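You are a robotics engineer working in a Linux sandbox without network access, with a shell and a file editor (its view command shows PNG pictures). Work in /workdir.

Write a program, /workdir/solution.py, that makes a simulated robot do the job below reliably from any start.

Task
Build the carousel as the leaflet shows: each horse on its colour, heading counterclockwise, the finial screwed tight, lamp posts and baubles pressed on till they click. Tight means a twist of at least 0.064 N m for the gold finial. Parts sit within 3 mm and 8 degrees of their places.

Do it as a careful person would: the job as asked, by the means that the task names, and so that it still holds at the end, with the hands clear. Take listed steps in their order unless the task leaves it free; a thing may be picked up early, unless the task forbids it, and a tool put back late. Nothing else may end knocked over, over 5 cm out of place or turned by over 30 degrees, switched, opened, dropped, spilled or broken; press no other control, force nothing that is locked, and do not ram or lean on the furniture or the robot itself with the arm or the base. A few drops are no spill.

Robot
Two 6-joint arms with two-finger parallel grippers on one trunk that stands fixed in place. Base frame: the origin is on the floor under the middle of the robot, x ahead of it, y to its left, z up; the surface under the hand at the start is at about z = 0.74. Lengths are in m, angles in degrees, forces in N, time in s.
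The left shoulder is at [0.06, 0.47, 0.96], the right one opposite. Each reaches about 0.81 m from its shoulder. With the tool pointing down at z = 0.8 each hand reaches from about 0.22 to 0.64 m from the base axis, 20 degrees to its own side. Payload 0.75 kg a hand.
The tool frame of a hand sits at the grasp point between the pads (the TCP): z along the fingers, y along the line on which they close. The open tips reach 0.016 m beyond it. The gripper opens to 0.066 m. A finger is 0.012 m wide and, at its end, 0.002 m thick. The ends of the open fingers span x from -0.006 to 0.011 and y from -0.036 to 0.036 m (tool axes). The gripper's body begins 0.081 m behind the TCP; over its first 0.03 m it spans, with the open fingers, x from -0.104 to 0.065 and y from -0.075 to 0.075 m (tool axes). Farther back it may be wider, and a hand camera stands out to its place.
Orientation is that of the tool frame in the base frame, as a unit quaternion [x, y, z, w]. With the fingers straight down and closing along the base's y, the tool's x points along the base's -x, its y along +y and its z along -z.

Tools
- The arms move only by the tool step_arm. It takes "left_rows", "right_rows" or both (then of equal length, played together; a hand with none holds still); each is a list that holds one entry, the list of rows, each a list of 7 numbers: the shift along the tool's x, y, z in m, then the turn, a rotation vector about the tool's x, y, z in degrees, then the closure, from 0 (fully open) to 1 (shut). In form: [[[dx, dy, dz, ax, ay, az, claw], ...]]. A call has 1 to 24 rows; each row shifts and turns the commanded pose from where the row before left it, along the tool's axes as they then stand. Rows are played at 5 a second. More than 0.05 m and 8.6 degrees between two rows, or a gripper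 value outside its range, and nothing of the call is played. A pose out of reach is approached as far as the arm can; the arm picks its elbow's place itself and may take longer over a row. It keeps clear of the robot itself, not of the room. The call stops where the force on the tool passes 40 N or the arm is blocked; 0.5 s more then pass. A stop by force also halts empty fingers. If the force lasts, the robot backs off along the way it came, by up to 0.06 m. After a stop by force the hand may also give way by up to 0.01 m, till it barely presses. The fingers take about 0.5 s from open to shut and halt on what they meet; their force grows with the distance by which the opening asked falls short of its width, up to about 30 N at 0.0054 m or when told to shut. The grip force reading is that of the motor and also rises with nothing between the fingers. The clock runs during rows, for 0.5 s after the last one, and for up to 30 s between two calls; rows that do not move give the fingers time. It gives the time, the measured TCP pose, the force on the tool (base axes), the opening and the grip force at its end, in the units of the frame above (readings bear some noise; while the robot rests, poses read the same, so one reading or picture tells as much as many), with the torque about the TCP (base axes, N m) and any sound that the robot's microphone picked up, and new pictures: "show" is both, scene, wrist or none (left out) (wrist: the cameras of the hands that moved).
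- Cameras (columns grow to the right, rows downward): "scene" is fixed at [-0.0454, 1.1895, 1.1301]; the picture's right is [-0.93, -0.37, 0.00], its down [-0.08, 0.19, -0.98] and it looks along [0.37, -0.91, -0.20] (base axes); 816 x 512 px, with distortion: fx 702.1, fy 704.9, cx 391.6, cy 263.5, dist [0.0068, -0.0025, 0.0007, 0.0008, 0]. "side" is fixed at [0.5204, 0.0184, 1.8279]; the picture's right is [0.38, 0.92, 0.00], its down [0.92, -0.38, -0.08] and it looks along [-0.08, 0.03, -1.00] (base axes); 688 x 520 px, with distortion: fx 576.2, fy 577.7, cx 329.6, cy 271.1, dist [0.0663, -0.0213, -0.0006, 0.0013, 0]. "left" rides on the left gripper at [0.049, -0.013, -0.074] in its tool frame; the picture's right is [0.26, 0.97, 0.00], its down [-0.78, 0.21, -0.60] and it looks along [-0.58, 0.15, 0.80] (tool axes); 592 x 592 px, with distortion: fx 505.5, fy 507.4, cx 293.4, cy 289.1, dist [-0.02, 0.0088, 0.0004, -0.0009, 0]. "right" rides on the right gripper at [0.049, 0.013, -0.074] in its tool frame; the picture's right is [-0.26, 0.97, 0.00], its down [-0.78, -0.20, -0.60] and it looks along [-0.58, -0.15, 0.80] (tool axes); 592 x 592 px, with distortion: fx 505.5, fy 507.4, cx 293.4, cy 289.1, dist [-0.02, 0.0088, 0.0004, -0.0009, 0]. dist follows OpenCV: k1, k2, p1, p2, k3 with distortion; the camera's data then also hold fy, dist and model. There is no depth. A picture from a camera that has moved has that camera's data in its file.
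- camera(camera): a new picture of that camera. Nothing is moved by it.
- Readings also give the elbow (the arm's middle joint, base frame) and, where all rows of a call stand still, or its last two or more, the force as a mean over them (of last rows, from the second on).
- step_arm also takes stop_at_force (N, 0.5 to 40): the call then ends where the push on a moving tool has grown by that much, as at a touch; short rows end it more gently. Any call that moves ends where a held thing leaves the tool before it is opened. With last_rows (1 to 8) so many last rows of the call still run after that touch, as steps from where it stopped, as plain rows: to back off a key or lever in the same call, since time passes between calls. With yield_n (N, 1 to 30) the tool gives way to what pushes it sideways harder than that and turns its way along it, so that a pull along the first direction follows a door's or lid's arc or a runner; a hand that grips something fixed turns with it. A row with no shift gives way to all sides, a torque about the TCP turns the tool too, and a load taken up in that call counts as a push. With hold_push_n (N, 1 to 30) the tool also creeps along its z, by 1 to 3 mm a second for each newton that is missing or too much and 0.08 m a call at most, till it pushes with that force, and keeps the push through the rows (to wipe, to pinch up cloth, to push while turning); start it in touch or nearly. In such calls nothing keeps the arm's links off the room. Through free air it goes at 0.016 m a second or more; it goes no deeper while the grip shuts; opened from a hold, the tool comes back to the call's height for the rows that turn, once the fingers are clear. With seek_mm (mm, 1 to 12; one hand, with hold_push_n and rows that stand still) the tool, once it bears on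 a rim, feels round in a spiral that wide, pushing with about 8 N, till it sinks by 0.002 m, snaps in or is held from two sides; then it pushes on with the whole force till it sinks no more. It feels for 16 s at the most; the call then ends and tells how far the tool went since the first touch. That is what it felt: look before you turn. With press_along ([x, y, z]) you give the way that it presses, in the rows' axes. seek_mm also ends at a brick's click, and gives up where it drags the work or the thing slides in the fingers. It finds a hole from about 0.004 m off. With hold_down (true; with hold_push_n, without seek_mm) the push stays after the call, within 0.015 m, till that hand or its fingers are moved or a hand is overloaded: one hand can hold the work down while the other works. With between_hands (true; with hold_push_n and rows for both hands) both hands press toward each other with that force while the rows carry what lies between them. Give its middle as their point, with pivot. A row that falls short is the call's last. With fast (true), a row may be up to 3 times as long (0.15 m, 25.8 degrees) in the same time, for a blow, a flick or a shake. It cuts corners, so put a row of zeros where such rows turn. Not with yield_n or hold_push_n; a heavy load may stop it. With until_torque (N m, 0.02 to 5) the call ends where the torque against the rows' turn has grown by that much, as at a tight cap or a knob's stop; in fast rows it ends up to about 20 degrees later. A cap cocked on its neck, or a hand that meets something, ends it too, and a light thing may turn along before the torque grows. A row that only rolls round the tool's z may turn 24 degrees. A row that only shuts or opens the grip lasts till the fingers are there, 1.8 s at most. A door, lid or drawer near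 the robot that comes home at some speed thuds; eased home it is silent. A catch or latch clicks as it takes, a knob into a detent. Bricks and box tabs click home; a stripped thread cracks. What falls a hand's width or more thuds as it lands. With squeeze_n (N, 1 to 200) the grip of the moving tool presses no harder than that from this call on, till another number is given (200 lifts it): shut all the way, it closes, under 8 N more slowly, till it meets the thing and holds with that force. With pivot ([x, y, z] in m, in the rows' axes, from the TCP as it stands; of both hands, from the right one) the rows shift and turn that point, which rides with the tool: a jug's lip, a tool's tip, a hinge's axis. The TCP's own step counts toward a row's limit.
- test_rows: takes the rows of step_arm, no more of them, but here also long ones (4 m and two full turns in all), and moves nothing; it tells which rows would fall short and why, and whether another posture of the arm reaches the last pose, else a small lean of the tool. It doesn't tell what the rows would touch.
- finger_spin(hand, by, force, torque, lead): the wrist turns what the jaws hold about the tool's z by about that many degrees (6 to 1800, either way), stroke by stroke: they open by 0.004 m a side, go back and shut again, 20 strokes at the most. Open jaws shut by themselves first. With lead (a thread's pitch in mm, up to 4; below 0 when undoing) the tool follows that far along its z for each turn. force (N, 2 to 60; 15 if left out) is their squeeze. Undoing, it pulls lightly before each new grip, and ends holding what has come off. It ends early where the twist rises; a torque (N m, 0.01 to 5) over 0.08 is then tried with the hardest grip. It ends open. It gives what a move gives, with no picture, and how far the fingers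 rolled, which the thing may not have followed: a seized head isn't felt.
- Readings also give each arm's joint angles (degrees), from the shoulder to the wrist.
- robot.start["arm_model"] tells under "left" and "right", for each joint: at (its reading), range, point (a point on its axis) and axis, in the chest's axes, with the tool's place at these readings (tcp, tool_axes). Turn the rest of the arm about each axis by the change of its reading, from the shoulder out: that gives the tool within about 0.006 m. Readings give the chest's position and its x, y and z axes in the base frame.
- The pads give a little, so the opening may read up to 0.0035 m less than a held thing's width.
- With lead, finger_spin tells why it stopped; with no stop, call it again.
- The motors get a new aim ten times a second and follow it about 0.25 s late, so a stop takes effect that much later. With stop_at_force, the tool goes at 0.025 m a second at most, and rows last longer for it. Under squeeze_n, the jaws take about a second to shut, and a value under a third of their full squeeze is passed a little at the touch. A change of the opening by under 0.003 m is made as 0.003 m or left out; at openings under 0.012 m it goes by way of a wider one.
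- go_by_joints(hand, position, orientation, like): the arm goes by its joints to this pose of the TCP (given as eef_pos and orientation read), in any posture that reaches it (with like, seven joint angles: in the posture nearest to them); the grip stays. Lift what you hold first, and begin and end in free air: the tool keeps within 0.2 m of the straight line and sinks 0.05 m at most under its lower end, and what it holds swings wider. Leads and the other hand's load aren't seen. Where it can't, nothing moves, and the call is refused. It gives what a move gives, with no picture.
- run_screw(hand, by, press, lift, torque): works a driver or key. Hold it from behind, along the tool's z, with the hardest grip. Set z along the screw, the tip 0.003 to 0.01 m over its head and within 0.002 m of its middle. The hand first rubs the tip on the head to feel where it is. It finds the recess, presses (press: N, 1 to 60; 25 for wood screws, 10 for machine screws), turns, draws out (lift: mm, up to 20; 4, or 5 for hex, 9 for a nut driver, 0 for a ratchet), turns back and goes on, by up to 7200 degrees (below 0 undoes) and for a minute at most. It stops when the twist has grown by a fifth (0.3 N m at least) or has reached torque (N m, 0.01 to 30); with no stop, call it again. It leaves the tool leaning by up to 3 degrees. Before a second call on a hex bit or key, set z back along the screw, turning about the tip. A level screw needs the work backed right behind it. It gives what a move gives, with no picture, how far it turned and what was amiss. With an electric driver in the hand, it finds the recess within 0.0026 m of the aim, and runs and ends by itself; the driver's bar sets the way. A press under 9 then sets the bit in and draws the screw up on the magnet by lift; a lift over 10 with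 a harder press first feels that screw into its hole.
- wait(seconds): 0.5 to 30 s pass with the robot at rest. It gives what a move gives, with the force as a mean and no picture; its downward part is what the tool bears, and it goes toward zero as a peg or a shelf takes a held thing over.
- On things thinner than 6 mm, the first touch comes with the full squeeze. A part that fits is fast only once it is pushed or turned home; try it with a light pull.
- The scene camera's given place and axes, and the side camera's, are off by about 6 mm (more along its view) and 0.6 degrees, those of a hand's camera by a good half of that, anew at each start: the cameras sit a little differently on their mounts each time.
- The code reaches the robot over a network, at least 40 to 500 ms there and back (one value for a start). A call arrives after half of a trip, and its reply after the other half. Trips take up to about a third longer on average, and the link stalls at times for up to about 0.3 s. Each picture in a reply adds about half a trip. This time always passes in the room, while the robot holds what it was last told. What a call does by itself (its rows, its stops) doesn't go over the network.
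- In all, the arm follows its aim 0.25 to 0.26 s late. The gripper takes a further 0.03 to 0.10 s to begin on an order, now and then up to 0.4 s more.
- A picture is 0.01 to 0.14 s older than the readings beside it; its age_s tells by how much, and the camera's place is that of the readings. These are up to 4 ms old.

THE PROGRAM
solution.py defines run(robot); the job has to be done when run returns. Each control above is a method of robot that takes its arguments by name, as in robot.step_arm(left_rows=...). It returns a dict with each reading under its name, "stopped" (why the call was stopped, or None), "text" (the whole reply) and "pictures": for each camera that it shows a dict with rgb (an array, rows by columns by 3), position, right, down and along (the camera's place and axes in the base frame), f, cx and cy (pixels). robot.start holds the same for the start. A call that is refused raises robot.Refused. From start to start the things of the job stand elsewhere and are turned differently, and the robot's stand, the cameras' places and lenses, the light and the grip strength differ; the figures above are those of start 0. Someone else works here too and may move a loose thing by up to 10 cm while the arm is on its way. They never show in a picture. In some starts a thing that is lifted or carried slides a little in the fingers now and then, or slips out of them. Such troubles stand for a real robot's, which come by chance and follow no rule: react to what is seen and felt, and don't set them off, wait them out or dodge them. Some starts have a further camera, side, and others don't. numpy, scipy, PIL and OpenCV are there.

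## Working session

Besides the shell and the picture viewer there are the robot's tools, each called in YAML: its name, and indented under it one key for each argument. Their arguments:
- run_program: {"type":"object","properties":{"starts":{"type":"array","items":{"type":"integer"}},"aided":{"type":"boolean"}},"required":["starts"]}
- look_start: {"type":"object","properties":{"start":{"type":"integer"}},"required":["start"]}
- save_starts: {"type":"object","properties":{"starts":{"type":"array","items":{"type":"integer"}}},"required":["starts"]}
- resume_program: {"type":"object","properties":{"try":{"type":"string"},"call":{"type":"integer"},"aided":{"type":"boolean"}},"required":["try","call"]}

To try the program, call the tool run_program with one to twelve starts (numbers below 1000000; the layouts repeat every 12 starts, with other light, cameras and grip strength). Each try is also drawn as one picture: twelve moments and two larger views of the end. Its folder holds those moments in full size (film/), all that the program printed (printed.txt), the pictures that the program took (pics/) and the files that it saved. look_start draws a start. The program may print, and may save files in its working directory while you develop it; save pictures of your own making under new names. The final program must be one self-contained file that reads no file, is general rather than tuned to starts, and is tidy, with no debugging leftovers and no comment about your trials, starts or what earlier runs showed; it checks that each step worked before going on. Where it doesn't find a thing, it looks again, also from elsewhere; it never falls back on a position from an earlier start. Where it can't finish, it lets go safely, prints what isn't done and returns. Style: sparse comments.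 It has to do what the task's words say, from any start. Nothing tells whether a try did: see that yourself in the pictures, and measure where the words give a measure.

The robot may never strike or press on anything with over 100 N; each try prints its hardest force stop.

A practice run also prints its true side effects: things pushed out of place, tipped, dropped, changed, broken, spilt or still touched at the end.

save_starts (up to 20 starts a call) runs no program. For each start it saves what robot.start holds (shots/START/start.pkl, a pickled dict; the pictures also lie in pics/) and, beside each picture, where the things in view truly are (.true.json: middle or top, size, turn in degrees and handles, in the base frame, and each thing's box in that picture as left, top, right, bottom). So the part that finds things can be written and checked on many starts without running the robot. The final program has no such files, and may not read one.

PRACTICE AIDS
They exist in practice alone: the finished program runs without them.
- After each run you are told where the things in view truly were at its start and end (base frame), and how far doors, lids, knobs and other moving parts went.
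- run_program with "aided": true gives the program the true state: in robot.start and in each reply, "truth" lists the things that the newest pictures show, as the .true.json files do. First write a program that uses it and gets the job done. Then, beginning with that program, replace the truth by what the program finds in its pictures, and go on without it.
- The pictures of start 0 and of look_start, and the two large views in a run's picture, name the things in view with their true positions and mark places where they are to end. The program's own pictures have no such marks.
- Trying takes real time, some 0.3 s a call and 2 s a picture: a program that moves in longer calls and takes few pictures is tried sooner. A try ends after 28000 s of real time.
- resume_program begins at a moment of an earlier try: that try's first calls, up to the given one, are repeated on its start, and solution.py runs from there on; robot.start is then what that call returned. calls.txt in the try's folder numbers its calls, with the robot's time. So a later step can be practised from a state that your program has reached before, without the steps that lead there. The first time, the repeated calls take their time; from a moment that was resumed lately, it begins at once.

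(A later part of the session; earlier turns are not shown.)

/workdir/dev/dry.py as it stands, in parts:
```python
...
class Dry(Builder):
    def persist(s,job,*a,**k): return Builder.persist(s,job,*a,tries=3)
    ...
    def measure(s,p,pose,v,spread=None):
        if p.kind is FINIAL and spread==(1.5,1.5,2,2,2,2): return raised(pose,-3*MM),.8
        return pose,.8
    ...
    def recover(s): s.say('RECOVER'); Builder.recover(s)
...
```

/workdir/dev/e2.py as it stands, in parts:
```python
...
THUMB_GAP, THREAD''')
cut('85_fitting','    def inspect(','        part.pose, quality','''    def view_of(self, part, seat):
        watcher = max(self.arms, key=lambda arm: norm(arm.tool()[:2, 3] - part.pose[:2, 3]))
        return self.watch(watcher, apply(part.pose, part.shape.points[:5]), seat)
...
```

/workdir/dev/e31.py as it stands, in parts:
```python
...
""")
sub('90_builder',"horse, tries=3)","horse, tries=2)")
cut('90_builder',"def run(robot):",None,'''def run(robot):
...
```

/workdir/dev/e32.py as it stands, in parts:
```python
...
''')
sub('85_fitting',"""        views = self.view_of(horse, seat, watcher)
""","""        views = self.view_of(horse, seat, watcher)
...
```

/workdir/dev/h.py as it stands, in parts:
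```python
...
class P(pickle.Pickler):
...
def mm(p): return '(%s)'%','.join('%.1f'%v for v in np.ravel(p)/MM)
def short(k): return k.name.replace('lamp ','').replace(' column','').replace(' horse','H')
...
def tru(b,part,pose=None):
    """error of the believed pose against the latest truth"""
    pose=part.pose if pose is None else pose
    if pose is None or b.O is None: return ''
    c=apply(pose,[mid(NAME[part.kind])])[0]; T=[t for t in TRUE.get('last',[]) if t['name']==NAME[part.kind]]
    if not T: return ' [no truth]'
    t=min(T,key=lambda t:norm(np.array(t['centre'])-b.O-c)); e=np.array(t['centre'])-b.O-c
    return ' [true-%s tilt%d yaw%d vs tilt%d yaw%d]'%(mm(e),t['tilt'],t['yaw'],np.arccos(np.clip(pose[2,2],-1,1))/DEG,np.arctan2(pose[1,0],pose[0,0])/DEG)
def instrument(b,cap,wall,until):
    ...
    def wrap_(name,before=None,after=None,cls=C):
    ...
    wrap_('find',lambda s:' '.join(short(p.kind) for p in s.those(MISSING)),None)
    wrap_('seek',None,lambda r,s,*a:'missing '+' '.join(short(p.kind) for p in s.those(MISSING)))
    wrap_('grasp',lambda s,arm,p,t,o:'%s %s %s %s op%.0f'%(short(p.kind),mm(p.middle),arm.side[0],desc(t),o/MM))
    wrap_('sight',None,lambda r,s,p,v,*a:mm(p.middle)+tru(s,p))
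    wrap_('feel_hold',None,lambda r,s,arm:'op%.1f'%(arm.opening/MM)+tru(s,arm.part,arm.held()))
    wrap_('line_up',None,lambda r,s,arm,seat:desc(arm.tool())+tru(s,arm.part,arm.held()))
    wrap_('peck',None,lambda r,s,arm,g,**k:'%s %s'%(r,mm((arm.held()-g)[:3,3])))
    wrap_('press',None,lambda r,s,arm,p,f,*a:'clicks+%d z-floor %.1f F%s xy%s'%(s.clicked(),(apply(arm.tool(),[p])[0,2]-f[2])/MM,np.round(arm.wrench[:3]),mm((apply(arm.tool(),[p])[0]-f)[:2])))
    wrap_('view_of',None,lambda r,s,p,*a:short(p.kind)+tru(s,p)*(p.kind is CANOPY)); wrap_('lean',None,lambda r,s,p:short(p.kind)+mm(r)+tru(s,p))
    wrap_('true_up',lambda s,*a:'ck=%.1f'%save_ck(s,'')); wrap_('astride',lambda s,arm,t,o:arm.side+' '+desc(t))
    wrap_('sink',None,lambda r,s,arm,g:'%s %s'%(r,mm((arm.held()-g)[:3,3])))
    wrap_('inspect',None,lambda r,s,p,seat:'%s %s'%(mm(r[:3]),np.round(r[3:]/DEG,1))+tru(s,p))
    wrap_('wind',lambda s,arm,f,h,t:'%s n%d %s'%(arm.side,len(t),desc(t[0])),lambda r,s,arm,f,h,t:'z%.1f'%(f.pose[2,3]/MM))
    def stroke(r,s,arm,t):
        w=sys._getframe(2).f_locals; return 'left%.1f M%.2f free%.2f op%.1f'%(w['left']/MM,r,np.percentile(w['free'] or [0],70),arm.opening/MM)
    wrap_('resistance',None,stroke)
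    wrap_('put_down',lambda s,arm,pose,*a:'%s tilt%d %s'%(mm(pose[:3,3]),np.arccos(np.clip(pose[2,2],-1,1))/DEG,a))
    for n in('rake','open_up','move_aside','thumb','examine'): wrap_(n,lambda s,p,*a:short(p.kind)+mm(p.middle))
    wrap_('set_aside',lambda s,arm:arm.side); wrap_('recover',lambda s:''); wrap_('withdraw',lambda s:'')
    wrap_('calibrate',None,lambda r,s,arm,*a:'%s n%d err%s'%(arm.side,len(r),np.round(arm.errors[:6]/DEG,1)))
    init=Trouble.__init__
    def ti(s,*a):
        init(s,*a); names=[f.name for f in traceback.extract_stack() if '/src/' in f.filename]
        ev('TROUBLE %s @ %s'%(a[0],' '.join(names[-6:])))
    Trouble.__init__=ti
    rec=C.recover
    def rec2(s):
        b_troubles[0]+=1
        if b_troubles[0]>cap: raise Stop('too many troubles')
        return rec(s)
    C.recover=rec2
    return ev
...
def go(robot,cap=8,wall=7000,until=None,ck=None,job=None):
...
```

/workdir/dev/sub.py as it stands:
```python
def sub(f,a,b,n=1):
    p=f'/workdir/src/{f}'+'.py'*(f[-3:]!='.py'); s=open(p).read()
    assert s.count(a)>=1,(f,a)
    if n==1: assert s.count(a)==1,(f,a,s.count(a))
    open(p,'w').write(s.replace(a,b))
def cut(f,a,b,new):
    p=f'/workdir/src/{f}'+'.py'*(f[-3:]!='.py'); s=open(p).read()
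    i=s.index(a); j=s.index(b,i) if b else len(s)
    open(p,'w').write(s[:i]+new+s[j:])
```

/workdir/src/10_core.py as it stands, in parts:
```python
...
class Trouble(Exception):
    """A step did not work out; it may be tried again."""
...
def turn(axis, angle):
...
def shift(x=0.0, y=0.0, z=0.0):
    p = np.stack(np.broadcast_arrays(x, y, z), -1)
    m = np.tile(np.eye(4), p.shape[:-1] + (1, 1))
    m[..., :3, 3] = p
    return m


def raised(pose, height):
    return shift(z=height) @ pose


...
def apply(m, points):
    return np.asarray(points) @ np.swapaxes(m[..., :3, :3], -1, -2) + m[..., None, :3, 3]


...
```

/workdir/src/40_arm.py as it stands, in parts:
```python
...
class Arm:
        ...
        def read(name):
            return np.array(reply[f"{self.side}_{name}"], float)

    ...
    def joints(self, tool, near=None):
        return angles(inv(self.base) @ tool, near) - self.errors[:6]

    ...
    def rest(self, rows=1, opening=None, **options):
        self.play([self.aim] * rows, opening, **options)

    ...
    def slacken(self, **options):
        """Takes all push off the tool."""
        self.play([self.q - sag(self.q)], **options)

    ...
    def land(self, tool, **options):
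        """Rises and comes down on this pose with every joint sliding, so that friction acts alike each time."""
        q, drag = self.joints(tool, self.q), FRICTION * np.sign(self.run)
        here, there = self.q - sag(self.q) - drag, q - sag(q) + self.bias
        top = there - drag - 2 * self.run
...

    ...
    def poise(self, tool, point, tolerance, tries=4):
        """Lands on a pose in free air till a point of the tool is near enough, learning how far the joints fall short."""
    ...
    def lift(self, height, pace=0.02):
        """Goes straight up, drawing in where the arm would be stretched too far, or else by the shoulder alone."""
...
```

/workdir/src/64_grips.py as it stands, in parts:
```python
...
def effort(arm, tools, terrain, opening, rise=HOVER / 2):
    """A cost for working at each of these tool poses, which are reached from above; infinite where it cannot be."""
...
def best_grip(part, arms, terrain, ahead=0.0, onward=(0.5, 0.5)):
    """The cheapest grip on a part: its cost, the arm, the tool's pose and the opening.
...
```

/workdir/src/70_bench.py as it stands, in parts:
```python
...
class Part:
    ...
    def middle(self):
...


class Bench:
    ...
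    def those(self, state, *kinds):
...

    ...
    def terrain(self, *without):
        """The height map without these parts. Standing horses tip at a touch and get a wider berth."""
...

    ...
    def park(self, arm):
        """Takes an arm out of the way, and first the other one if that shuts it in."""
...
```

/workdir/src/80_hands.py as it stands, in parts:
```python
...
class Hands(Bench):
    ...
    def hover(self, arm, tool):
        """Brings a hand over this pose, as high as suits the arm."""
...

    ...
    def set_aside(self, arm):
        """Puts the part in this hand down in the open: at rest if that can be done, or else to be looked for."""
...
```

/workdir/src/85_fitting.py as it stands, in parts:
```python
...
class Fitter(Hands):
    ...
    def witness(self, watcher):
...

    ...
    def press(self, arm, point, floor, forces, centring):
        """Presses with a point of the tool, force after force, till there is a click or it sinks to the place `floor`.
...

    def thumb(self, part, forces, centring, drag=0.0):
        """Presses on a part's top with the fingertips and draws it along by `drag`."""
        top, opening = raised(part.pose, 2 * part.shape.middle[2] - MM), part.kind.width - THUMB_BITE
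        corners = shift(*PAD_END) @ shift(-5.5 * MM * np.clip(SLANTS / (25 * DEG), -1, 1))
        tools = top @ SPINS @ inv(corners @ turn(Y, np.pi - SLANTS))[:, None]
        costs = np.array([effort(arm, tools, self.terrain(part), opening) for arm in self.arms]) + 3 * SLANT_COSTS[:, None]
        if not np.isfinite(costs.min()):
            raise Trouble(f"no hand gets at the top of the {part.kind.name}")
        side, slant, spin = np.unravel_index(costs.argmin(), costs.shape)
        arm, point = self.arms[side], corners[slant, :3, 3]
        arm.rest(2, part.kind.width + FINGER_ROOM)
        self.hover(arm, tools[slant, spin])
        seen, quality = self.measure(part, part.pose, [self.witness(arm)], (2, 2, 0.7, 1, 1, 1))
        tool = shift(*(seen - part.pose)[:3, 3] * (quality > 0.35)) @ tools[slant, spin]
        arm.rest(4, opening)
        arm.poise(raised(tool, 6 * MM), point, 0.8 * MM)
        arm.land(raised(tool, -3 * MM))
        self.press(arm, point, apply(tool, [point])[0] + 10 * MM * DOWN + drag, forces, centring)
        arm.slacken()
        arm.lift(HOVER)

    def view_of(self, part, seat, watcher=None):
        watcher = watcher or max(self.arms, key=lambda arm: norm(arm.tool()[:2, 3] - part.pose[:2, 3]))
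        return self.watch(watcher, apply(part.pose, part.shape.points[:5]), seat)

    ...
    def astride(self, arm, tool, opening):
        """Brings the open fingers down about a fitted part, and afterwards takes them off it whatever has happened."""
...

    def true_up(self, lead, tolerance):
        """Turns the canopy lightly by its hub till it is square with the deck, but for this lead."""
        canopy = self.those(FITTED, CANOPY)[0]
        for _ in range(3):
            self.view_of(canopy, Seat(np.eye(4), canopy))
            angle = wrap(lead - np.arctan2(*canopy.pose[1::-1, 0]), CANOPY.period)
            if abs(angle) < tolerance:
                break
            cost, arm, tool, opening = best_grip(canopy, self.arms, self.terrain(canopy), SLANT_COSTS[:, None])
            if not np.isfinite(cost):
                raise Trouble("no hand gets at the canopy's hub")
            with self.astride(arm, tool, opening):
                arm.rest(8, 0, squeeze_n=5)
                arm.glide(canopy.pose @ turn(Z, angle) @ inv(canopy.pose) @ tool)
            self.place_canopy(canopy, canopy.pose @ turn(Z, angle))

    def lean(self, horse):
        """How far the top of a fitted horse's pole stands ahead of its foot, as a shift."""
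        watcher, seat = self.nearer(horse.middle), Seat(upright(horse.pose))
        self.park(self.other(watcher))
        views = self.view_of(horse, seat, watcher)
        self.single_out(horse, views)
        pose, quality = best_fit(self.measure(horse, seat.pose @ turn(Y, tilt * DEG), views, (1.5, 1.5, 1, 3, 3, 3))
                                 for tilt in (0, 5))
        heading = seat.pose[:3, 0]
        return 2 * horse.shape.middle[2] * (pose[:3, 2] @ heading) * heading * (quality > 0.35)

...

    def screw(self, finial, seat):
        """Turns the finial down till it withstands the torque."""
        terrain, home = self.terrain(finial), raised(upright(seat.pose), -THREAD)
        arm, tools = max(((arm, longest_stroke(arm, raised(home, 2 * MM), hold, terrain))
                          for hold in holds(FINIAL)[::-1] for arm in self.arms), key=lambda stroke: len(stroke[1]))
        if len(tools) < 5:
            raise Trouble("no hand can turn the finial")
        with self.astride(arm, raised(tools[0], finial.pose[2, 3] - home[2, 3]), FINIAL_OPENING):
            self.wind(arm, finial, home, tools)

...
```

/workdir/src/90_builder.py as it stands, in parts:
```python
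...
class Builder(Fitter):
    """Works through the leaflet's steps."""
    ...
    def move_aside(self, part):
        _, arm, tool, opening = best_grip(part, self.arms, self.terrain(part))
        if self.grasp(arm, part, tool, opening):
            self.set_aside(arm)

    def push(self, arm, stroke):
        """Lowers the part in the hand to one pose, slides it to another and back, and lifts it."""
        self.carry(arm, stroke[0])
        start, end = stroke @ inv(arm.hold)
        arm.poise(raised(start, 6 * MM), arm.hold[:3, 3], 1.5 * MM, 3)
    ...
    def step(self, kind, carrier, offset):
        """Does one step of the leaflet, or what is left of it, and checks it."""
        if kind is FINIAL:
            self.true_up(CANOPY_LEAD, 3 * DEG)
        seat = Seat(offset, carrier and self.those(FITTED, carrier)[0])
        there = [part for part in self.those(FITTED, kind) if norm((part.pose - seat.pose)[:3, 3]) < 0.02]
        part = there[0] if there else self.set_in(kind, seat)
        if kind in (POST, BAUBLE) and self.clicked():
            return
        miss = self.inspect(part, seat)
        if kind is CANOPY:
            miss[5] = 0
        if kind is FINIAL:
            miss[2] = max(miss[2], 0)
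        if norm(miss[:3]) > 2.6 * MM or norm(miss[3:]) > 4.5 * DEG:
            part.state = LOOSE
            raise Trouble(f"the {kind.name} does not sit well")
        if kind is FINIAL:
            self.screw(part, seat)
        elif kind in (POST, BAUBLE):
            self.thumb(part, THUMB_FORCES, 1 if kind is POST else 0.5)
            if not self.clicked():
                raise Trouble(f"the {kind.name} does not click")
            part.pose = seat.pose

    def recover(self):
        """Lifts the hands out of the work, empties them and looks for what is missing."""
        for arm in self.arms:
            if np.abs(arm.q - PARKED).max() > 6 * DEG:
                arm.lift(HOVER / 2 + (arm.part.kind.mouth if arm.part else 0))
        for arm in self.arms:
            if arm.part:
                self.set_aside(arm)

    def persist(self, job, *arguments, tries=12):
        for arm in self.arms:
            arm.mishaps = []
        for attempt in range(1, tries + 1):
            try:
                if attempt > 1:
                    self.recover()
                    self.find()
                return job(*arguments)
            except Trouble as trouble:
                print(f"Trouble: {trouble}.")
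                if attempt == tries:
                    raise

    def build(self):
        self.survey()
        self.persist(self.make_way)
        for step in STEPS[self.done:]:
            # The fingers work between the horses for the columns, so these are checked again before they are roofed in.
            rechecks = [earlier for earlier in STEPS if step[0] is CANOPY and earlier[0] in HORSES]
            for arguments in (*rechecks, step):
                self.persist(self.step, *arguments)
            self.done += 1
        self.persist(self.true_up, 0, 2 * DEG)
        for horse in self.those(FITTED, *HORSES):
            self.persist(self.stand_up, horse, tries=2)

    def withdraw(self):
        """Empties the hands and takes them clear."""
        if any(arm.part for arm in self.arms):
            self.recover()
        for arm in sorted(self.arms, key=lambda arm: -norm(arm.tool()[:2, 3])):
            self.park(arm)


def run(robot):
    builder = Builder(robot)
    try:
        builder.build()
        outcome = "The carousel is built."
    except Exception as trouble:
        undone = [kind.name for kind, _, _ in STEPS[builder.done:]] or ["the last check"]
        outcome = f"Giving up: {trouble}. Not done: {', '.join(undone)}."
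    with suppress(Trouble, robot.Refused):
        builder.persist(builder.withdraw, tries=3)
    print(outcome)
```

```bash
cd /workdir; sed -n 1,130p src/62_parts.py; grep -n "BAUBLE\|CANOPY" src/20_shapes.py; sed -n '/^def horse/,$p' src/20_shapes.py | head -90
```

```text
# ---------------------------------------------------------------- finding the parts

class Kind:
    """A sort of part. `period` is the turn about its axis after which it is the same (0: round), `rests` are the
    tilts at which it stands or lies, `mouth` is how deep it goes into or onto its place, `grip` is the height and
    width of the piece that the fingers take, and `pinches` are height, width, least and greatest skew of the odd
    grips that do for moving it."""

    def __init__(self, name, shape, colour, period, rests, mouth, grip, pinches=()):
        self.name, self.shape, self.colour = name, shape, colour
        self.period, self.rests, self.mouth = period * DEG, np.array(rests) * DEG, mouth * MM
        self.grip_height, self.width = np.array(grip) * MM
        self.pinches = np.reshape(pinches, (-1, 4)) * (MM, MM, DEG, DEG)


POST = Kind("lamp post", post_shape(), GOLD, 0, (0, 90, 90, 90, 70, 110), 5.3, (34, 13.4),
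            [(4, 13.6, 0, 25), (32, 13.4, 0, 25), (38, 13.4, 0, 25), (23, 46, 78, 90)])
BAUBLE = Kind("bauble", bauble_shape(), PURPLE, 0, (0, 84, 84, 84, 50, 138, 180), 4.8, (12.5, 16),
              [(14.3, 16.3, 0, 30), (14.3, 16.3, 30, 90)])
FINIAL = Kind("finial", finial_shape(), GOLD, 0, (0, 86, 86, 108), 2, (8, 24), [(6, 24, 0, 25), (22, 15.6, 0, 30)])
LOWER = Kind("lower column", column_shape(TEAL), TEAL, 90, (0, 90, 90, 180), 10, (43, 34), [(30, 34, 0, 15), (17, 34, 0, 15)])
UPPER = Kind("upper column", column_shape(WHITE), WHITE, 90, (0, 90), 10, (43, 34), [(30, 34, 0, 15)])
CANOPY = Kind("canopy", canopy_shape(), PINK, 90, (0, 0, 8), 54, (38, 30))
HORSES = [Kind(f"{name} horse", horse_shape(colour), colour, 360, (0, 90), 10, (81, 4), [(27, 4, 0, 15)])
          for name, colour in zip(("purple", "white", "pink", "teal"), PATCHES)]
HORSE_RESTS = np.array([(0, 0), (0, 180), (90, 90), (90, -90), (90, 180), (73, 0)]) * DEG
COLUMNS = LOWER, UPPER
# The squat parts look much the same however they are turned about these points.
BULKS = {BAUBLE: shift(z=11.5 * MM), FINIAL: shift(z=6.3 * MM)}
SEARCH_ORDER = [CANOPY, HORSES[0], HORSES[2], HORSES[3], LOWER, UPPER, HORSES[1], BAUBLE, FINIAL, POST]
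SEARCH_AREA = np.dstack([FLOOR_PLAN, ground(FLOOR_PLAN)])[1::3, 1::3]


def facing(period, pose, goal):
    """The goal, turned about its axis by whole periods (0: by any angle) to be nearest to this attitude."""
    angle = np.arctan2(*(inv(goal) @ pose)[1::-1, 0])
    return goal @ turn(Z, period * round(angle / period) if period else angle)


def socketed(poses):
    return (norm(poses[..., None, :2, 3] - TRAY_SOCKETS, axis=-1).min(-1) < 8 * MM) & (poses[..., 2, 2] > 0.99)


def dropped(shape, poses):
    """The poses lowered or raised till the shape touches the ground or the floor of a socket."""
    points = apply(poses, shape.tips)
    return shift(z=(ground(points) - points[..., 2]).max(1) - SOCKET_DEPTH * socketed(poses)) @ poses


def likeness(shape, poses, views, count=90):
    """For each pose, how well the pictures show the shape's colours there and not beside it; 1 at best."""
    owner = shape.owner[:count]
    points, colours = apply(poses, shape.points[:count]), shape.colours[owner]
    normals = shape.normals[owner] @ np.swapaxes(poses[:, :3, :3], 1, 2)
    agreed, seen = np.zeros((2, 2, len(poses)))
    for view in views:
        facing = (unit(view.pose[:3, 3] - points) * normals).sum(-1)
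        pixels = view.project(np.array([points, points + 3 * MM * normals]))
        weight = np.clip([3 * facing, 1.6 - 4 * np.abs(facing)], 0, 1) * view.shows(pixels) * (colours < OTHER)
        agreed, seen = agreed + (view.share(pixels, colours) * weight).sum(2), seen + weight.sum(2)
    inside, beside = agreed / (seen + 0.02 * len(owner) * (1 + len(views)))
    return inside - 0.6 * beside


def best_views(point, views, count):
    """The nearest views that show this point."""
    showing = [v for v in views if v.shows(v.project(point + 0.008 * np.eye(4, 3, -1))).any()]
    return sorted(showing, key=lambda v: norm(v.pose[:3, 3] - point))[:count]


def poll(points, views, colours):
    """The share of the views that show one of these colours at each point."""
    votes, voters = 0, 0.4
    for view in views:
        pixels = view.project(points)
        shown = view.shows(pixels) & (unit(view.pose[:3, 3] - points)[..., 2] > 0.35)
        votes, voters = votes + sum(view.share(pixels, colour) for colour in colours) * shown, voters + shown
    return np.float32(votes / voters)


def disc_mask(radius):
    return cv2.getStructuringElement(cv2.MORPH_ELLIPSE, (2 * radius + 1,) * 2)


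def colour_spots(colour, views, area, count):
    """Places above these cells of the search area where the views agree on a colour; white counts only near gold."""
    points = SEARCH_AREA[area] + np.array([7, 17, 30, 46])[:, None, None] * (0, 0, MM)
    votes = np.zeros((len(points), *area.shape), np.float32)
    votes[:, area] = np.maximum(poll(points, views, [colour]) - 0.5 * poll(points, views, [WOOD, GREY]), 0)
    if colour == WHITE:
        gold = np.zeros_like(votes[0])
        gold[area] = poll(points, views, [GOLD]).max(0)
        votes *= np.minimum(cv2.dilate(gold, disc_mask(6)) / 0.4, 1)
    votes = np.array([cv2.GaussianBlur(layer, (0, 0), 0.6) for layer in votes])
    top = votes.max(0)
    peaks = (top >= cv2.dilate(top, disc_mask(3))) & (top > 0.12) & area
    return points[votes.argmax(0)[peaks], np.flatnonzero(peaks[area])][np.argsort(-top[peaks])[:count]]


def guess_poses(kind, spot, views, count=400):
    """Resting poses of a part about this spot that look most like the pictures, and the best likeness."""
    shape = kind.shape
    spins, tilts = RANDOM.uniform(0, 2 * np.pi, (2, count)), RANDOM.choice(kind.rests, count)
    if kind in HORSES:
        tilts, spins[1] = RANDOM.choice(HORSE_RESTS, count).T
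    poses = turn(Z, spins[0]) @ turn(Y, tilts) @ turn(Z, spins[1])
    anchors = RANDOM.choice(shape.points[shape.colours[shape.owner] == kind.colour], (count, 2)).mean(1)
    poses[:, :3, 3] = spot - apply(poses, anchors[:, None])[:, 0]
    poses = dropped(shape, poses)
    scores = likeness(shape, poses, views, 50)
    return poses[np.argsort(-scores)[:32]], scores.max()


def climb(shape, poses, views):
    """Slides and turns each pose on the ground toward more likeness, keeping fewer and fewer of them."""
    for size, keep in ((1, 24), (0.8, 16), (0.7, 10), (0.5, 6), (0.35, 4), (0.25, 3)):
        steps = size * RANDOM.normal(0, 1, (3, len(poses), 200 // len(poses)))
        steps[:, :, 0] = 0
        middles = apply(poses, shape.middle[None])
        tries = shift(*steps[:2] * (2.5 * MM + shape.radius / 25)) @ shift(*middles.T).swapaxes(0, 1) @ turn(
            Z, steps[2] * 7 * MM / shape.radius) @ shift(*-middles.T).swapaxes(0, 1) @ poses[:, None]
        tries = dropped(shape, tries.reshape(-1, 4, 4))
        scores = likeness(shape, tries, views).reshape(len(poses), -1)
        best = np.argsort(-scores.max(1))[:keep]
        poses = tries.reshape(len(poses), -1, 4, 4)[best, scores[best].argmax(1)]
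    return poses, scores[best].max(1)


def anchored(kind, start, spread=(5, 5, 5, 10, 10, 10), axes=None):
def horse_shape(colour):
    faces = prism(oblong(-8, 8, -4.9, 4.9), 0, 10.3, GOLD)
    faces += lathe([(1.95, 10.3), (1.95, 44, GOLD)], 10) + lathe([(1.95, 58), (1.95, 88, GOLD), (0, 88)], 10)
    faces += slab([(-15.3, 43.3), (12.4, 43.2), (13.3, 50), (5, 57.4), (-12.5, 57.2), (-17, 54)], -6, 6, colour)
    faces += slab([(4, 56), (13.3, 50), (17.6, 63), (16.7, 70.6), (14, 72), (9.6, 65.6)], -6, 6, colour)
    faces += slab([(16.6, 63), (23, 59.5), (25.4, 62), (18.7, 70.3), (15, 70)], -6, 6, colour)
    faces += slab(oblong(-6.5, 3.6, 50, 58), -6.5, 6.5, GOLD)
    faces += slab([(3.6, 58), (7, 58), (12, 71), (9.9, 71), (5.4, 65)], -2, 2, GOLD)
    frills = slab([(-24.9, 44.7), (-17.7, 52.4), (-16, 55.7), (-21, 56.3), (-24.8, 51.8)], -2, 2, GOLD)
    for y0, y1 in ((-6, -2.2), (2.2, 6)):
        frills += slab([(-19.8, 31), (-13.2, 37.3), (-9.4, 45), (-14.5, 46), (-22.4, 31.6)], y0, y1, colour)
        frills += slab([(8.2, 44), (15.3, 37.8), (19.7, 37.6), (12.7, 47)], y0, y1, colour)
        frills += slab([(12.4, 30.8), (14.8, 30), (19.7, 37.6), (15.3, 37.8)], y0, y1, colour)
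    shape = Shape(faces + frills, 2.5)
    shape.tips = Shape(faces).tips
    return shape


def canopy_shape():
    stripes = (PINK, WHITE) * 8
    faces = lathe([(0, 0), (72.5, 0, OTHER), (72.5, 6, *stripes), (75.1, 7.3, GOLD), (75, 8.9), (72.9, 9.4),
                   (15, 30, *stripes), (15, 46, WHITE), (3.35, 46), (0, 46, HOLE)], 48)
    for k in range(4):
        faces += placed(turn(Z, k * 90 * DEG) @ shift(54), lathe(
            [(7.9, 13), (7.9, 21.7, WHITE), (1.9, 21.7), (1.9, 26.5, GOLD), (0, 26.5)], 12))
    return Shape(faces, 3.5)


def deck_shape():
    faces = lathe([(79, -38), (77.5, -8, OTHER), (79, -8), (79, -5.8), (77.8, -5.8), (77.8, 0), (0, 0, WOOD)], 64)
    faces += decal(square(8.4), 0.05, HOLE)
    faces += prism(oblong(85, 94, -10, 10), -21.5, -18, OTHER) + prism(oblong(78, 85, -2, 2), -21.5, -18, OTHER)
    for k, colour in enumerate(PATCHES):
        faces += placed(turn(Z, k * 90 * DEG), decal([(60, -16), (60, 16), (48, 27), (36, 16), (36, -16)], 0.03, colour)
                        + decal(oblong(42.65, 53.35, -8.35, 8.35), 0.06, HOLE)
                        + placed(shift(47, 47), lathe([(1.9, 0), (1.9, 5.3, GOLD), (0, 5.3)], 12)))
    return Shape(faces, 4)


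def tray_shape():
    (x0, y0), (x1, y1) = TRAY_LOW / MM, TRAY_HIGH / MM
    faces = decal(oblong(x0, x1, y0, y1), -38, GREY) + prism(oblong(x0, x1, y0, y1), -50, -38, OTHER)[:4]
    for x in (5, -60):
        faces += decal(oblong(x - 8.4, x + 8.4, -303.4, -286.6), -37.95, HOLE)
        for y in (-140, -225):
            faces += decal(oblong(x - 5.35, x + 5.35, y - 8.35, y + 8.35), -37.95, HOLE)
    for x, y in TRAY_PEGS:
        faces += placed(shift(x, y, -38), lathe([(1.8, 0), (1.8, 4, OTHER), (0, 4)], 8))
    return Shape(faces, 30)


def finger_shape(side):
    """A finger in tool axes, shut; side is +1 or -1 for the one on that side of y."""
    sections = [(16, -3.5, 8.5, 0, 2), (-20, -13, 15, 4, 17), (-50, -25, 27, 7.5, 26), (-72, -20, 20, 8, 27)]
    rings = [np.c_[oblong(x0, x1, *sorted((side * y0, side * y1))), np.full(4, z)] for z, x0, x1, y0, y1 in sections]
    return Shape([face for high, low in zip(rings, rings[1:]) for face in hull(low, high, BLACK)], 4)


DECK, TRAY, BARREL = deck_shape(), tray_shape(), Shape(barrel_faces(OTHER))
FINGER, FINGER_MATE = finger_shape(1), finger_shape(-1)
```

```bash
cd /workdir/dev; cat sub.py; cat > e39.py <<'EOF'
from sub import *
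F='85_fitting'
cut(F,'    def thumb(self','    def view_of','''    def reach_for(self, arm, part, tool):
        """Brings a hand over its pose at a fitted part; gives that pose as the hand's own camera finds it."""
        arm.rest(2, part.kind.width + FINGER_ROOM)
        self.hover(arm, tool)
        seen, quality = self.measure(part, part.pose, [self.witness(arm)], (2, 2, 0.7, 1, 1, 1))
        return shift(*(seen - part.pose)[:3, 3] * (quality > 0.35)) @ tool

    def thumb(self, post):
        """Presses on a lamp post's top with the fingertips."""
        top, opening = raised(post.pose, 2 * post.shape.middle[2] - MM), POST.width - THUMB_BITE
        corners = shift(*PAD_END) @ shift(-5.5 * MM * np.clip(SLANTS / (25 * DEG), -1, 1))
        tools = top @ SPINS @ inv(corners @ turn(Y, np.pi - SLANTS))[:, None]
        costs = np.array([effort(arm, tools, self.terrain(post), opening) for arm in self.arms]) + 3 * SLANT_COSTS[:, None]
        if not np.isfinite(costs.min()):
            raise Trouble("no hand gets at the top of the lamp post")
        side, slant, spin = np.unravel_index(costs.argmin(), costs.shape)
        arm, point = self.arms[side], corners[slant, :3, 3]
        tool = self.reach_for(arm, post, tools[slant, spin])
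        arm.rest(4, opening)
        arm.poise(raised(tool, 6 * MM), point, 0.8 * MM)
        arm.land(raised(tool, -3 * MM))
        self.press(arm, point, apply(tool, [point])[0] + 10 * MM * DOWN, THUMB_FORCES, 1)
        arm.slacken()
        arm.lift(HOVER)

''')
sub(F,'''    def view_of(self, part, seat, watcher=None):
        watcher = watcher or max(''','''    def view_of(self, part, seat):
        watcher = max(''')
cut(F,'    def lean(self','    def screw(self','')
sub(F,'''    def true_up(self, lead''','''    def grip_in_place(self, part):
        """The arm, the tool's pose and the opening with which to grip a fitted part."""
        cost, *grip = best_grip(part, self.arms, self.terrain(part), SLANT_COSTS[:, None], (np.inf, np.inf))
        if not np.isfinite(cost):
            raise Trouble(f"no hand gets at the {part.kind.name}")
        return grip

    def pinch(self, bauble):
        """Grips a bauble on its peg, in another way each time, and presses it down."""
        arm, tool, opening = self.grip_in_place(bauble)
        foot = (inv(tool) @ bauble.pose)[:3, 3]
        tool = self.reach_for(arm, bauble, tool)
        with self.astride(arm, tool, opening):
            arm.rest(5, 0)
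            self.press(arm, foot, apply(tool, [foot])[0] + 6 * MM * DOWN, PINCH_FORCES, 0)
            arm.slacken()
        arm.mishaps.append(arm.joints(tool))

    def true_up(self, lead''')
sub(F,'''            cost, arm, tool, opening = best_grip(canopy, self.arms, self.terrain(canopy), SLANT_COSTS[:, None])
            if not np.isfinite(cost):
                raise Trouble("no hand gets at the canopy's hub")
''','''            arm, tool, opening = self.grip_in_place(canopy)
''')
B='90_builder'
sub(B,'''            self.thumb(part, THUMB_FORCES, 1 if kind is POST else 0.5)
''','''            press_again = self.thumb if kind is POST else self.pinch
            press_again(part)
''')
sub(B,'''        for horse in self.those(FITTED, *HORSES):
            self.persist(self.stand_up, horse, tries=2)
''','')
sub(B,'["the last check"]','["squaring the canopy with the deck"]')
EOF
python3 e39.py; cd ..; diff -r src src_bak16 | head -150; grep -n "155" -m0 /dev/null; grep -B6 -A6 "camera cannot" runs/037_start155/ev.txt | cut -c1-150 | head -50
```

```text
def sub(f,a,b,n=1):
    p=f'/workdir/src/{f}'+'.py'*(f[-3:]!='.py'); s=open(p).read()
    assert s.count(a)>=1,(f,a)
    if n==1: assert s.count(a)==1,(f,a,s.count(a))
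    open(p,'w').write(s.replace(a,b))
def cut(f,a,b,new):
    p=f'/workdir/src/{f}'+'.py'*(f[-3:]!='.py'); s=open(p).read()
    i=s.index(a); j=s.index(b,i) if b else len(s)
    open(p,'w').write(s[:i]+new+s[j:])
diff -r src/85_fitting.py src_bak16/85_fitting.py
164,173c164,166
<     def reach_for(self, arm, part, tool):
<         """Brings a hand over its pose at a fitted part; gives that pose as the hand's own camera finds it."""
<         arm.rest(2, part.kind.width + FINGER_ROOM)
<         self.hover(arm, tool)
<         seen, quality = self.measure(part, part.pose, [self.witness(arm)], (2, 2, 0.7, 1, 1, 1))
<         return shift(*(seen - part.pose)[:3, 3] * (quality > 0.35)) @ tool
< 
<     def thumb(self, post):
<         """Presses on a lamp post's top with the fingertips."""
<         top, opening = raised(post.pose, 2 * post.shape.middle[2] - MM), POST.width - THUMB_BITE
---
>     def thumb(self, part, forces, centring, drag=0.0):
>         """Presses on a part's top with the fingertips and draws it along by `drag`."""
>         top, opening = raised(part.pose, 2 * part.shape.middle[2] - MM), part.kind.width - THUMB_BITE
176c169
<         costs = np.array([effort(arm, tools, self.terrain(post), opening) for arm in self.arms]) + 3 * SLANT_COSTS[:, None]
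---
>         costs = np.array([effort(arm, tools, self.terrain(part), opening) for arm in self.arms]) + 3 * SLANT_COSTS[:, None]
178c171
<             raise Trouble("no hand gets at the top of the lamp post")
---
>             raise Trouble(f"no hand gets at the top of the {part.kind.name}")
181c174,177
<         tool = self.reach_for(arm, post, tools[slant, spin])
---
>         arm.rest(2, part.kind.width + FINGER_ROOM)
>         self.hover(arm, tools[slant, spin])
>         seen, quality = self.measure(part, part.pose, [self.witness(arm)], (2, 2, 0.7, 1, 1, 1))
>         tool = shift(*(seen - part.pose)[:3, 3] * (quality > 0.35)) @ tools[slant, spin]
185c181
<         self.press(arm, point, apply(tool, [point])[0] + 10 * MM * DOWN, THUMB_FORCES, 1)
---
>         self.press(arm, point, apply(tool, [point])[0] + 10 * MM * DOWN + drag, forces, centring)
189,190c185,186
<     def view_of(self, part, seat):
<         watcher = max(self.arms, key=lambda arm: norm(arm.tool()[:2, 3] - part.pose[:2, 3]))
---
>     def view_of(self, part, seat, watcher=None):
>         watcher = watcher or max(self.arms, key=lambda arm: norm(arm.tool()[:2, 3] - part.pose[:2, 3]))
219,236d214
<     def grip_in_place(self, part):
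<         """The arm, the tool's pose and the opening with which to grip a fitted part."""
<         cost, *grip = best_grip(part, self.arms, self.terrain(part), SLANT_COSTS[:, None], (np.inf, np.inf))
<         if not np.isfinite(cost):
<             raise Trouble(f"no hand gets at the {part.kind.name}")
<         return grip
< 
<     def pinch(self, bauble):
<         """Grips a bauble on its peg, in another way each time, and presses it down."""
<         arm, tool, opening = self.grip_in_place(bauble)
<         foot = (inv(tool) @ bauble.pose)[:3, 3]
<         tool = self.reach_for(arm, bauble, tool)
<         with self.astride(arm, tool, opening):
<             arm.rest(5, 0)
<             self.press(arm, foot, apply(tool, [foot])[0] + 6 * MM * DOWN, PINCH_FORCES, 0)
<             arm.slacken()
<         arm.mishaps.append(arm.joints(tool))
< 
245c223,225
<             arm, tool, opening = self.grip_in_place(canopy)
---
>             cost, arm, tool, opening = best_grip(canopy, self.arms, self.terrain(canopy), SLANT_COSTS[:, None])
>             if not np.isfinite(cost):
>                 raise Trouble("no hand gets at the canopy's hub")
249a230,252
> 
>     def lean(self, horse):
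>         """How far the top of a fitted horse's pole stands ahead of its foot, as a shift."""
>         watcher, seat = self.nearer(horse.middle), Seat(upright(horse.pose))
>         self.park(self.other(watcher))
>         views = self.view_of(horse, seat, watcher)
>         self.single_out(horse, views)
>         pose, quality = best_fit(self.measure(horse, seat.pose @ turn(Y, tilt * DEG), views, (1.5, 1.5, 1, 3, 3, 3))
>                                  for tilt in (0, 5))
>         heading = seat.pose[:3, 0]
>         return 2 * horse.shape.middle[2] * (pose[:3, 2] @ heading) * heading * (quality > 0.35)
> 
>     def stand_up(self, horse):
>         """Rights a horse that leans in its socket: the canopy is pressed lightly onto its pole and drawn back."""
>         for _ in range(4):
>             lean = self.lean(horse)
>             if norm(lean) < 4.5 * MM:
>                 return
>             self.hush()
>             bauble = min(self.those(FITTED, BAUBLE), key=lambda part: norm(part.middle - horse.middle))
>             self.thumb(bauble, [4] * 6, 0.5, -lean)
>             self.true_up(0, 2 * DEG)
>         raise Trouble(f"the {horse.kind.name} leans")
diff -r src/90_builder.py src_bak16/90_builder.py
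160,161c160
<             press_again = self.thumb if kind is POST else self.pinch
<             press_again(part)
---
>             self.thumb(part, THUMB_FORCES, 1 if kind is POST else 0.5)
198a198,199
>         for horse in self.those(FITTED, *HORSES):
>             self.persist(self.stand_up, horse, tries=2)
214c215
<         undone = [kind.name for kind, _, _ in STEPS[builder.done:]] or ["squaring the canopy with the deck"]
---
>         undone = [kind.name for kind, _, _ in STEPS[builder.done:]] or ["the last check"]
 601 t1010  inspect -> (-0.1,-0.4,0.4) [ 1.7 -0.3  0.2] [true-(1.1,0.4,-0.5) tilt0 yaw90 vs tilt1 yaw90]
 601 t1010 step 10 whiteH ck=1010.3 cpu110 wall1325 mem484
 607 t1020  view_of -> whiteH
 607 t1020  inspect -> (0.2,0.0,0.2) [ 0.   0.  -1.8] [true-(1.8,0.8,-0.2) tilt0 yaw179 vs tilt0 yaw178]
 607 t1020 step 10 tealH ck=1019.6 cpu112 wall1335 mem484
 607 t1020  TROUBLE the left arm finds no free way @ view_of watch move_to_best move travel cross
 607 t1020  TROUBLE the left camera cannot be brought there @ persist step inspect view_of watch move_to_best
 607 t1020 recover 
 609 t1027 find 
 609 t1027 step 10 tealH ck=1027.3 cpu117 wall1349 mem484
 609 t1027  TROUBLE the left arm finds no free way @ view_of watch move_to_best move travel cross
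 609 t1027  TROUBLE the left arm finds no free way @ view_of watch move_to_best move travel cross
 609 t1027  TROUBLE the left camera cannot be brought there @ persist step inspect view_of watch move_to_best
 609 t1027 recover 
 611 t1039 find 
 611 t1039 step 10 tealH ck=1039.0 cpu127 wall1368 mem484
 618 t1051  view_of -> tealH
 618 t1051  inspect -> (0.2,0.3,0.1) [-0.4 -0.2 -0.4] [true-(0.8,0.8,-0.1) tilt0 yaw0 vs tilt0 yaw0]
 618 t1051 step 10 pinkH ck=1050.8 cpu131 wall1381 mem484
```

```bash
cd /workdir/dev; cat > e39b.py <<'EOF'
from sub import *
B='90_builder'
cut(B,'    def withdraw(self)','\ndef run(robot)','')
sub(B,'''    def recover(self):
        """Lifts the hands out of the work, empties them and looks for what is missing."""
''','''    def withdraw(self):
        """Lifts the hands out of the work, empties them and takes them clear."""
''')
sub(B,'''                self.set_aside(arm)

    def persist''','''                self.set_aside(arm)
        for arm in sorted(self.arms, key=lambda arm: -norm(arm.tool()[:2, 3])):
            with suppress(NoWay):
                self.park(arm)

    def persist''')
sub(B,'self.recover()','self.withdraw()')
EOF
python3 e39b.py; tail -62 ../src/90_builder.py
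python3 - <<'EOF'
p='/workdir/dev/h.py'; s=open(p).read()
s=s.replace("; wrap_('lean',None,lambda r,s,p:short(p.kind)+mm(r)+tru(s,p))","")
s=s.replace("'thumb','examine')","'thumb','pinch','examine')")
s=s.replace(" wrap_('recover',lambda s:'');","").replace("rec=C.recover","rec=C.withdraw").replace("C.recover=rec2","C.withdraw=rec2")
open(p,'w').write(s)
EOF
cat dry.py | head -60
```

```text
            miss[2] = max(miss[2], 0)
        if norm(miss[:3]) > 2.6 * MM or norm(miss[3:]) > 4.5 * DEG:
            part.state = LOOSE
            raise Trouble(f"the {kind.name} does not sit well")
        if kind is FINIAL:
            self.screw(part, seat)
        elif kind in (POST, BAUBLE):
            press_again = self.thumb if kind is POST else self.pinch
            press_again(part)
            if not self.clicked():
                raise Trouble(f"the {kind.name} does not click")
            part.pose = seat.pose

    def withdraw(self):
        """Lifts the hands out of the work, empties them and takes them clear."""
        for arm in self.arms:
            if np.abs(arm.q - PARKED).max() > 6 * DEG:
                arm.lift(HOVER / 2 + (arm.part.kind.mouth if arm.part else 0))
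        for arm in self.arms:
            if arm.part:
                self.set_aside(arm)
        for arm in sorted(self.arms, key=lambda arm: -norm(arm.tool()[:2, 3])):
            with suppress(NoWay):
                self.park(arm)

    def persist(self, job, *arguments, tries=12):
        for arm in self.arms:
            arm.mishaps = []
        for attempt in range(1, tries + 1):
            try:
                if attempt > 1:
                    self.withdraw()
                    self.find()
                return job(*arguments)
            except Trouble as trouble:
                print(f"Trouble: {trouble}.")
                if attempt == tries:
                    raise

    def build(self):
        self.survey()
        self.persist(self.make_way)
        for step in STEPS[self.done:]:
            # The fingers work between the horses for the columns, so these are checked again before they are roofed in.
            rechecks = [earlier for earlier in STEPS if step[0] is CANOPY and earlier[0] in HORSES]
            for arguments in (*rechecks, step):
                self.persist(self.step, *arguments)
            self.done += 1
        self.persist(self.true_up, 0, 2 * DEG)


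def run(robot):
    builder = Builder(robot)
    try:
        builder.build()
        outcome = "The carousel is built."
    except Exception as trouble:
        undone = [kind.name for kind, _, _ in STEPS[builder.done:]] or ["squaring the canopy with the deck"]
        outcome = f"Giving up: {trouble}. Not done: {', '.join(undone)}."
    with suppress(Trouble, robot.Refused):
        builder.persist(builder.withdraw, tries=3)
    print(outcome)
"""dry run of the planning on a kinematic mock, no vision"""
from x import *
from mock import Mock
import traceback
class M(Mock):
    def step_arm(s,show=None,**k):
        r=Mock.step_arm(s,None,**k); s.t=getattr(s,'t',0)+.8
        for h in ('left','right'):
            if h+'_rows' in k: s.t+=.2*len(k[h+'_rows'][0])
            if s.o[h]<1e-4: r[h+'_opening']=s.width
        return r
    def go_by_joints(s,**k):
        s.t=getattr(s,'t',0)+2.2; r=Mock.go_by_joints(s,**k)
        for h in ('left','right'):
            if s.o[h]<1e-4: r[h+'_opening']=s.width
        return r
class V:
    def __init__(s): s.screens=[]
    def cover(s,*a): pass
Arm.look=lambda arm:(arm.rest(),V())[1]
class Dry(Builder):
    def persist(s,job,*a,**k): return Builder.persist(s,job,*a,tries=3)
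    n=0; log=''
    def say(s,t): s.log+=t+' '
    def sight(s,p,v,*a): pass
    single_out=sight
    def feel_hold(s,a): pass
    def witness(s,w): return w.look()
    def register(s,v,seat): return v
    def measure(s,p,pose,v,spread=None):
        if p.kind is FINIAL and spread==(1.5,1.5,2,2,2,2): return raised(pose,-3*MM),.8
        return pose,.8
    def wind(s,arm,f,h,t): s.say('stroke%d'%((len(t)-1)*7.5))
    def square_up(s,c,pose,*a): return pose
    def survey(s): pass
    def find(s):
        for p in s.those(MISSING):
            spot=np.r_[p.middle[:2],ground(p.middle)]; s.look_at(s.nearer(spot),spot,.27); p.state=LOOSE
            if p.pose[2,2]<.95: p.pose=dropped(p.shape,(shift(*p.middle)@turn(Z,np.arctan2(p.pose[1,2],p.pose[0,2]))@turn(Y,p.kind.rests[1])@shift(*-p.shape.middle))[None])[0]
            s.say('->(%d,%d)'%tuple(p.middle[:2]/MM))
    def press(s,arm,*a): arm.clicked=True
    def grasp(s,arm,part,tool,opening):
        s.robot.width=.023 if part.kind is FINIAL else part.kind.width-MM
        s.say('%s:%s%d'%(''.join(w[:2] for w in part.kind.name.split()),arm.side[0],np.arccos(-tool[2,2])/DEG)); return Builder.grasp(s,arm,part,tool,opening)
    def put_down(s,arm,pose,*a): s.say('?' if a else 'v' if pose[2,2]>.9 else '_'); Builder.put_down(s,arm,pose,*a)
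    def rake(s,p): s.say('RAKE(%d,%d)'%tuple(p.middle[:2]/MM)); Builder.rake(s,p)
    def sink(s,arm,goal): s.say('=%d'%(np.arccos(-arm.tool()[2,2])/DEG)); return Builder.sink(s,arm,goal)
    def recover(s): s.say('RECOVER'); Builder.recover(s)
import lib
_init=Trouble.__init__
def ti(s,*a):
    _init(s,*a); print('   at',' '.join(f.name for f in traceback.extract_stack()[4:-1]))
Trouble.__init__=ti
lib.refine=lambda kind,start,*a,**k:(start,.8)
if __name__=='__main__':
  for s in map(int,sys.argv[1:]):
    r=M(s); r.start=pickle.load(open(f'/workdir/dev/known{s}.pkl','rb'))['start']; b=fill(Dry(r),s); t0=time.process_time()
    try: b.build(); b.withdraw()
    except Trouble as e: print('FAIL',e); pickle.dump([(p.pose,p.state) for p in b.parts],open(f'fail{s}.pkl','wb'))
    except Exception: traceback.print_exc()
```

```bash
cd /workdir/dev; sed -i 's/    def press(s,arm,\*a): arm.clicked=True/    def press(s,arm,*a): arm.clicked=not(arm.part and arm.part.kind is BAUBLE); s.say("P%d"%(np.arccos(-arm.tool()[2,2])\/DEG)) if not arm.part else 0/; /def recover/d' dry.py; (timeout 500 python3 dry.py 0 > /tmp/d0.txt 2>&1 &) ; timeout 500 python3 dry.py 1 2>&1 | tail -12 | cut -c1-900; sleep 15; tail -12 /tmp/d0.txt | cut -c1-900
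cat > stub_x39.py <<'EOF'
import sys,os
sys.path.insert(0,'/workdir/dev')
from h import *
_press=Builder.press
def press(s,arm,*a):
    if not(arm.part and arm.part.kind is BAUBLE): _press(s,arm,*a)
Builder.press=press
def run(robot):
    go(robot,cap=24,wall=8000)
EOF
```

```text
1 done 16 cpu 75 sim 1409 calls 827 ba:l28 v ba:l40 _ RAKE(113,19) teho:r46 ->(104,52) ->(87,81) v ba:l45 v lapo:r7 _ lapo:r42 =46 lapo:r0 _ lapo:r42 =46 lapo:r40 ? ->(-154,8) lapo:r0 _ lapo:r14 =75 lapo:r29 ? ->(-154,8) lapo:r0 _ lapo:r14 =75 puho:r24 =24 whho:r24 =24 teho:r15 =14 piho:r14 =15 loco:r24 =25 upco:r35 =54 ca:r32 =33 fi:l32 =54 stroke142 ba:l21 =62 P32 ba:r24 =24 P24 ba:r15 =15 P15 ba:l9 =74 P14 
0 done 16 cpu 90 sim 1445 calls 844 lapo:r15 _ RAKE(128,-168) whho:r47 ->(118,-161) v RAKE(104,-26) teho:l53 ->(112,6) v ba:l29 _ RAKE(140,13) teho:l39 ->(149,46) v ba:l35 v lapo:r36 _ lapo:l43 =46 lapo:r28 =61 lapo:l7 _ lapo:l50 =40 lapo:r50 =39 puho:r46 v puho:l24 =24 whho:r0 v whho:l0 =0 teho:l24 =24 piho:l14 =15 loco:r0 v loco:l15 =15 upco:r54 =53 ca:l18 =24 fi:l20 =75 stroke150 ba:l8 =74 P14 ba:l14 =15 P0 ba:l24 =25 P25 ba:l21 =62 P24 
```

```bash
cd /workdir; cp dev/stub_x39.py solution.py; rm -rf src_bak17; cp -r src src_bak17
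```

```text
(no output)
```

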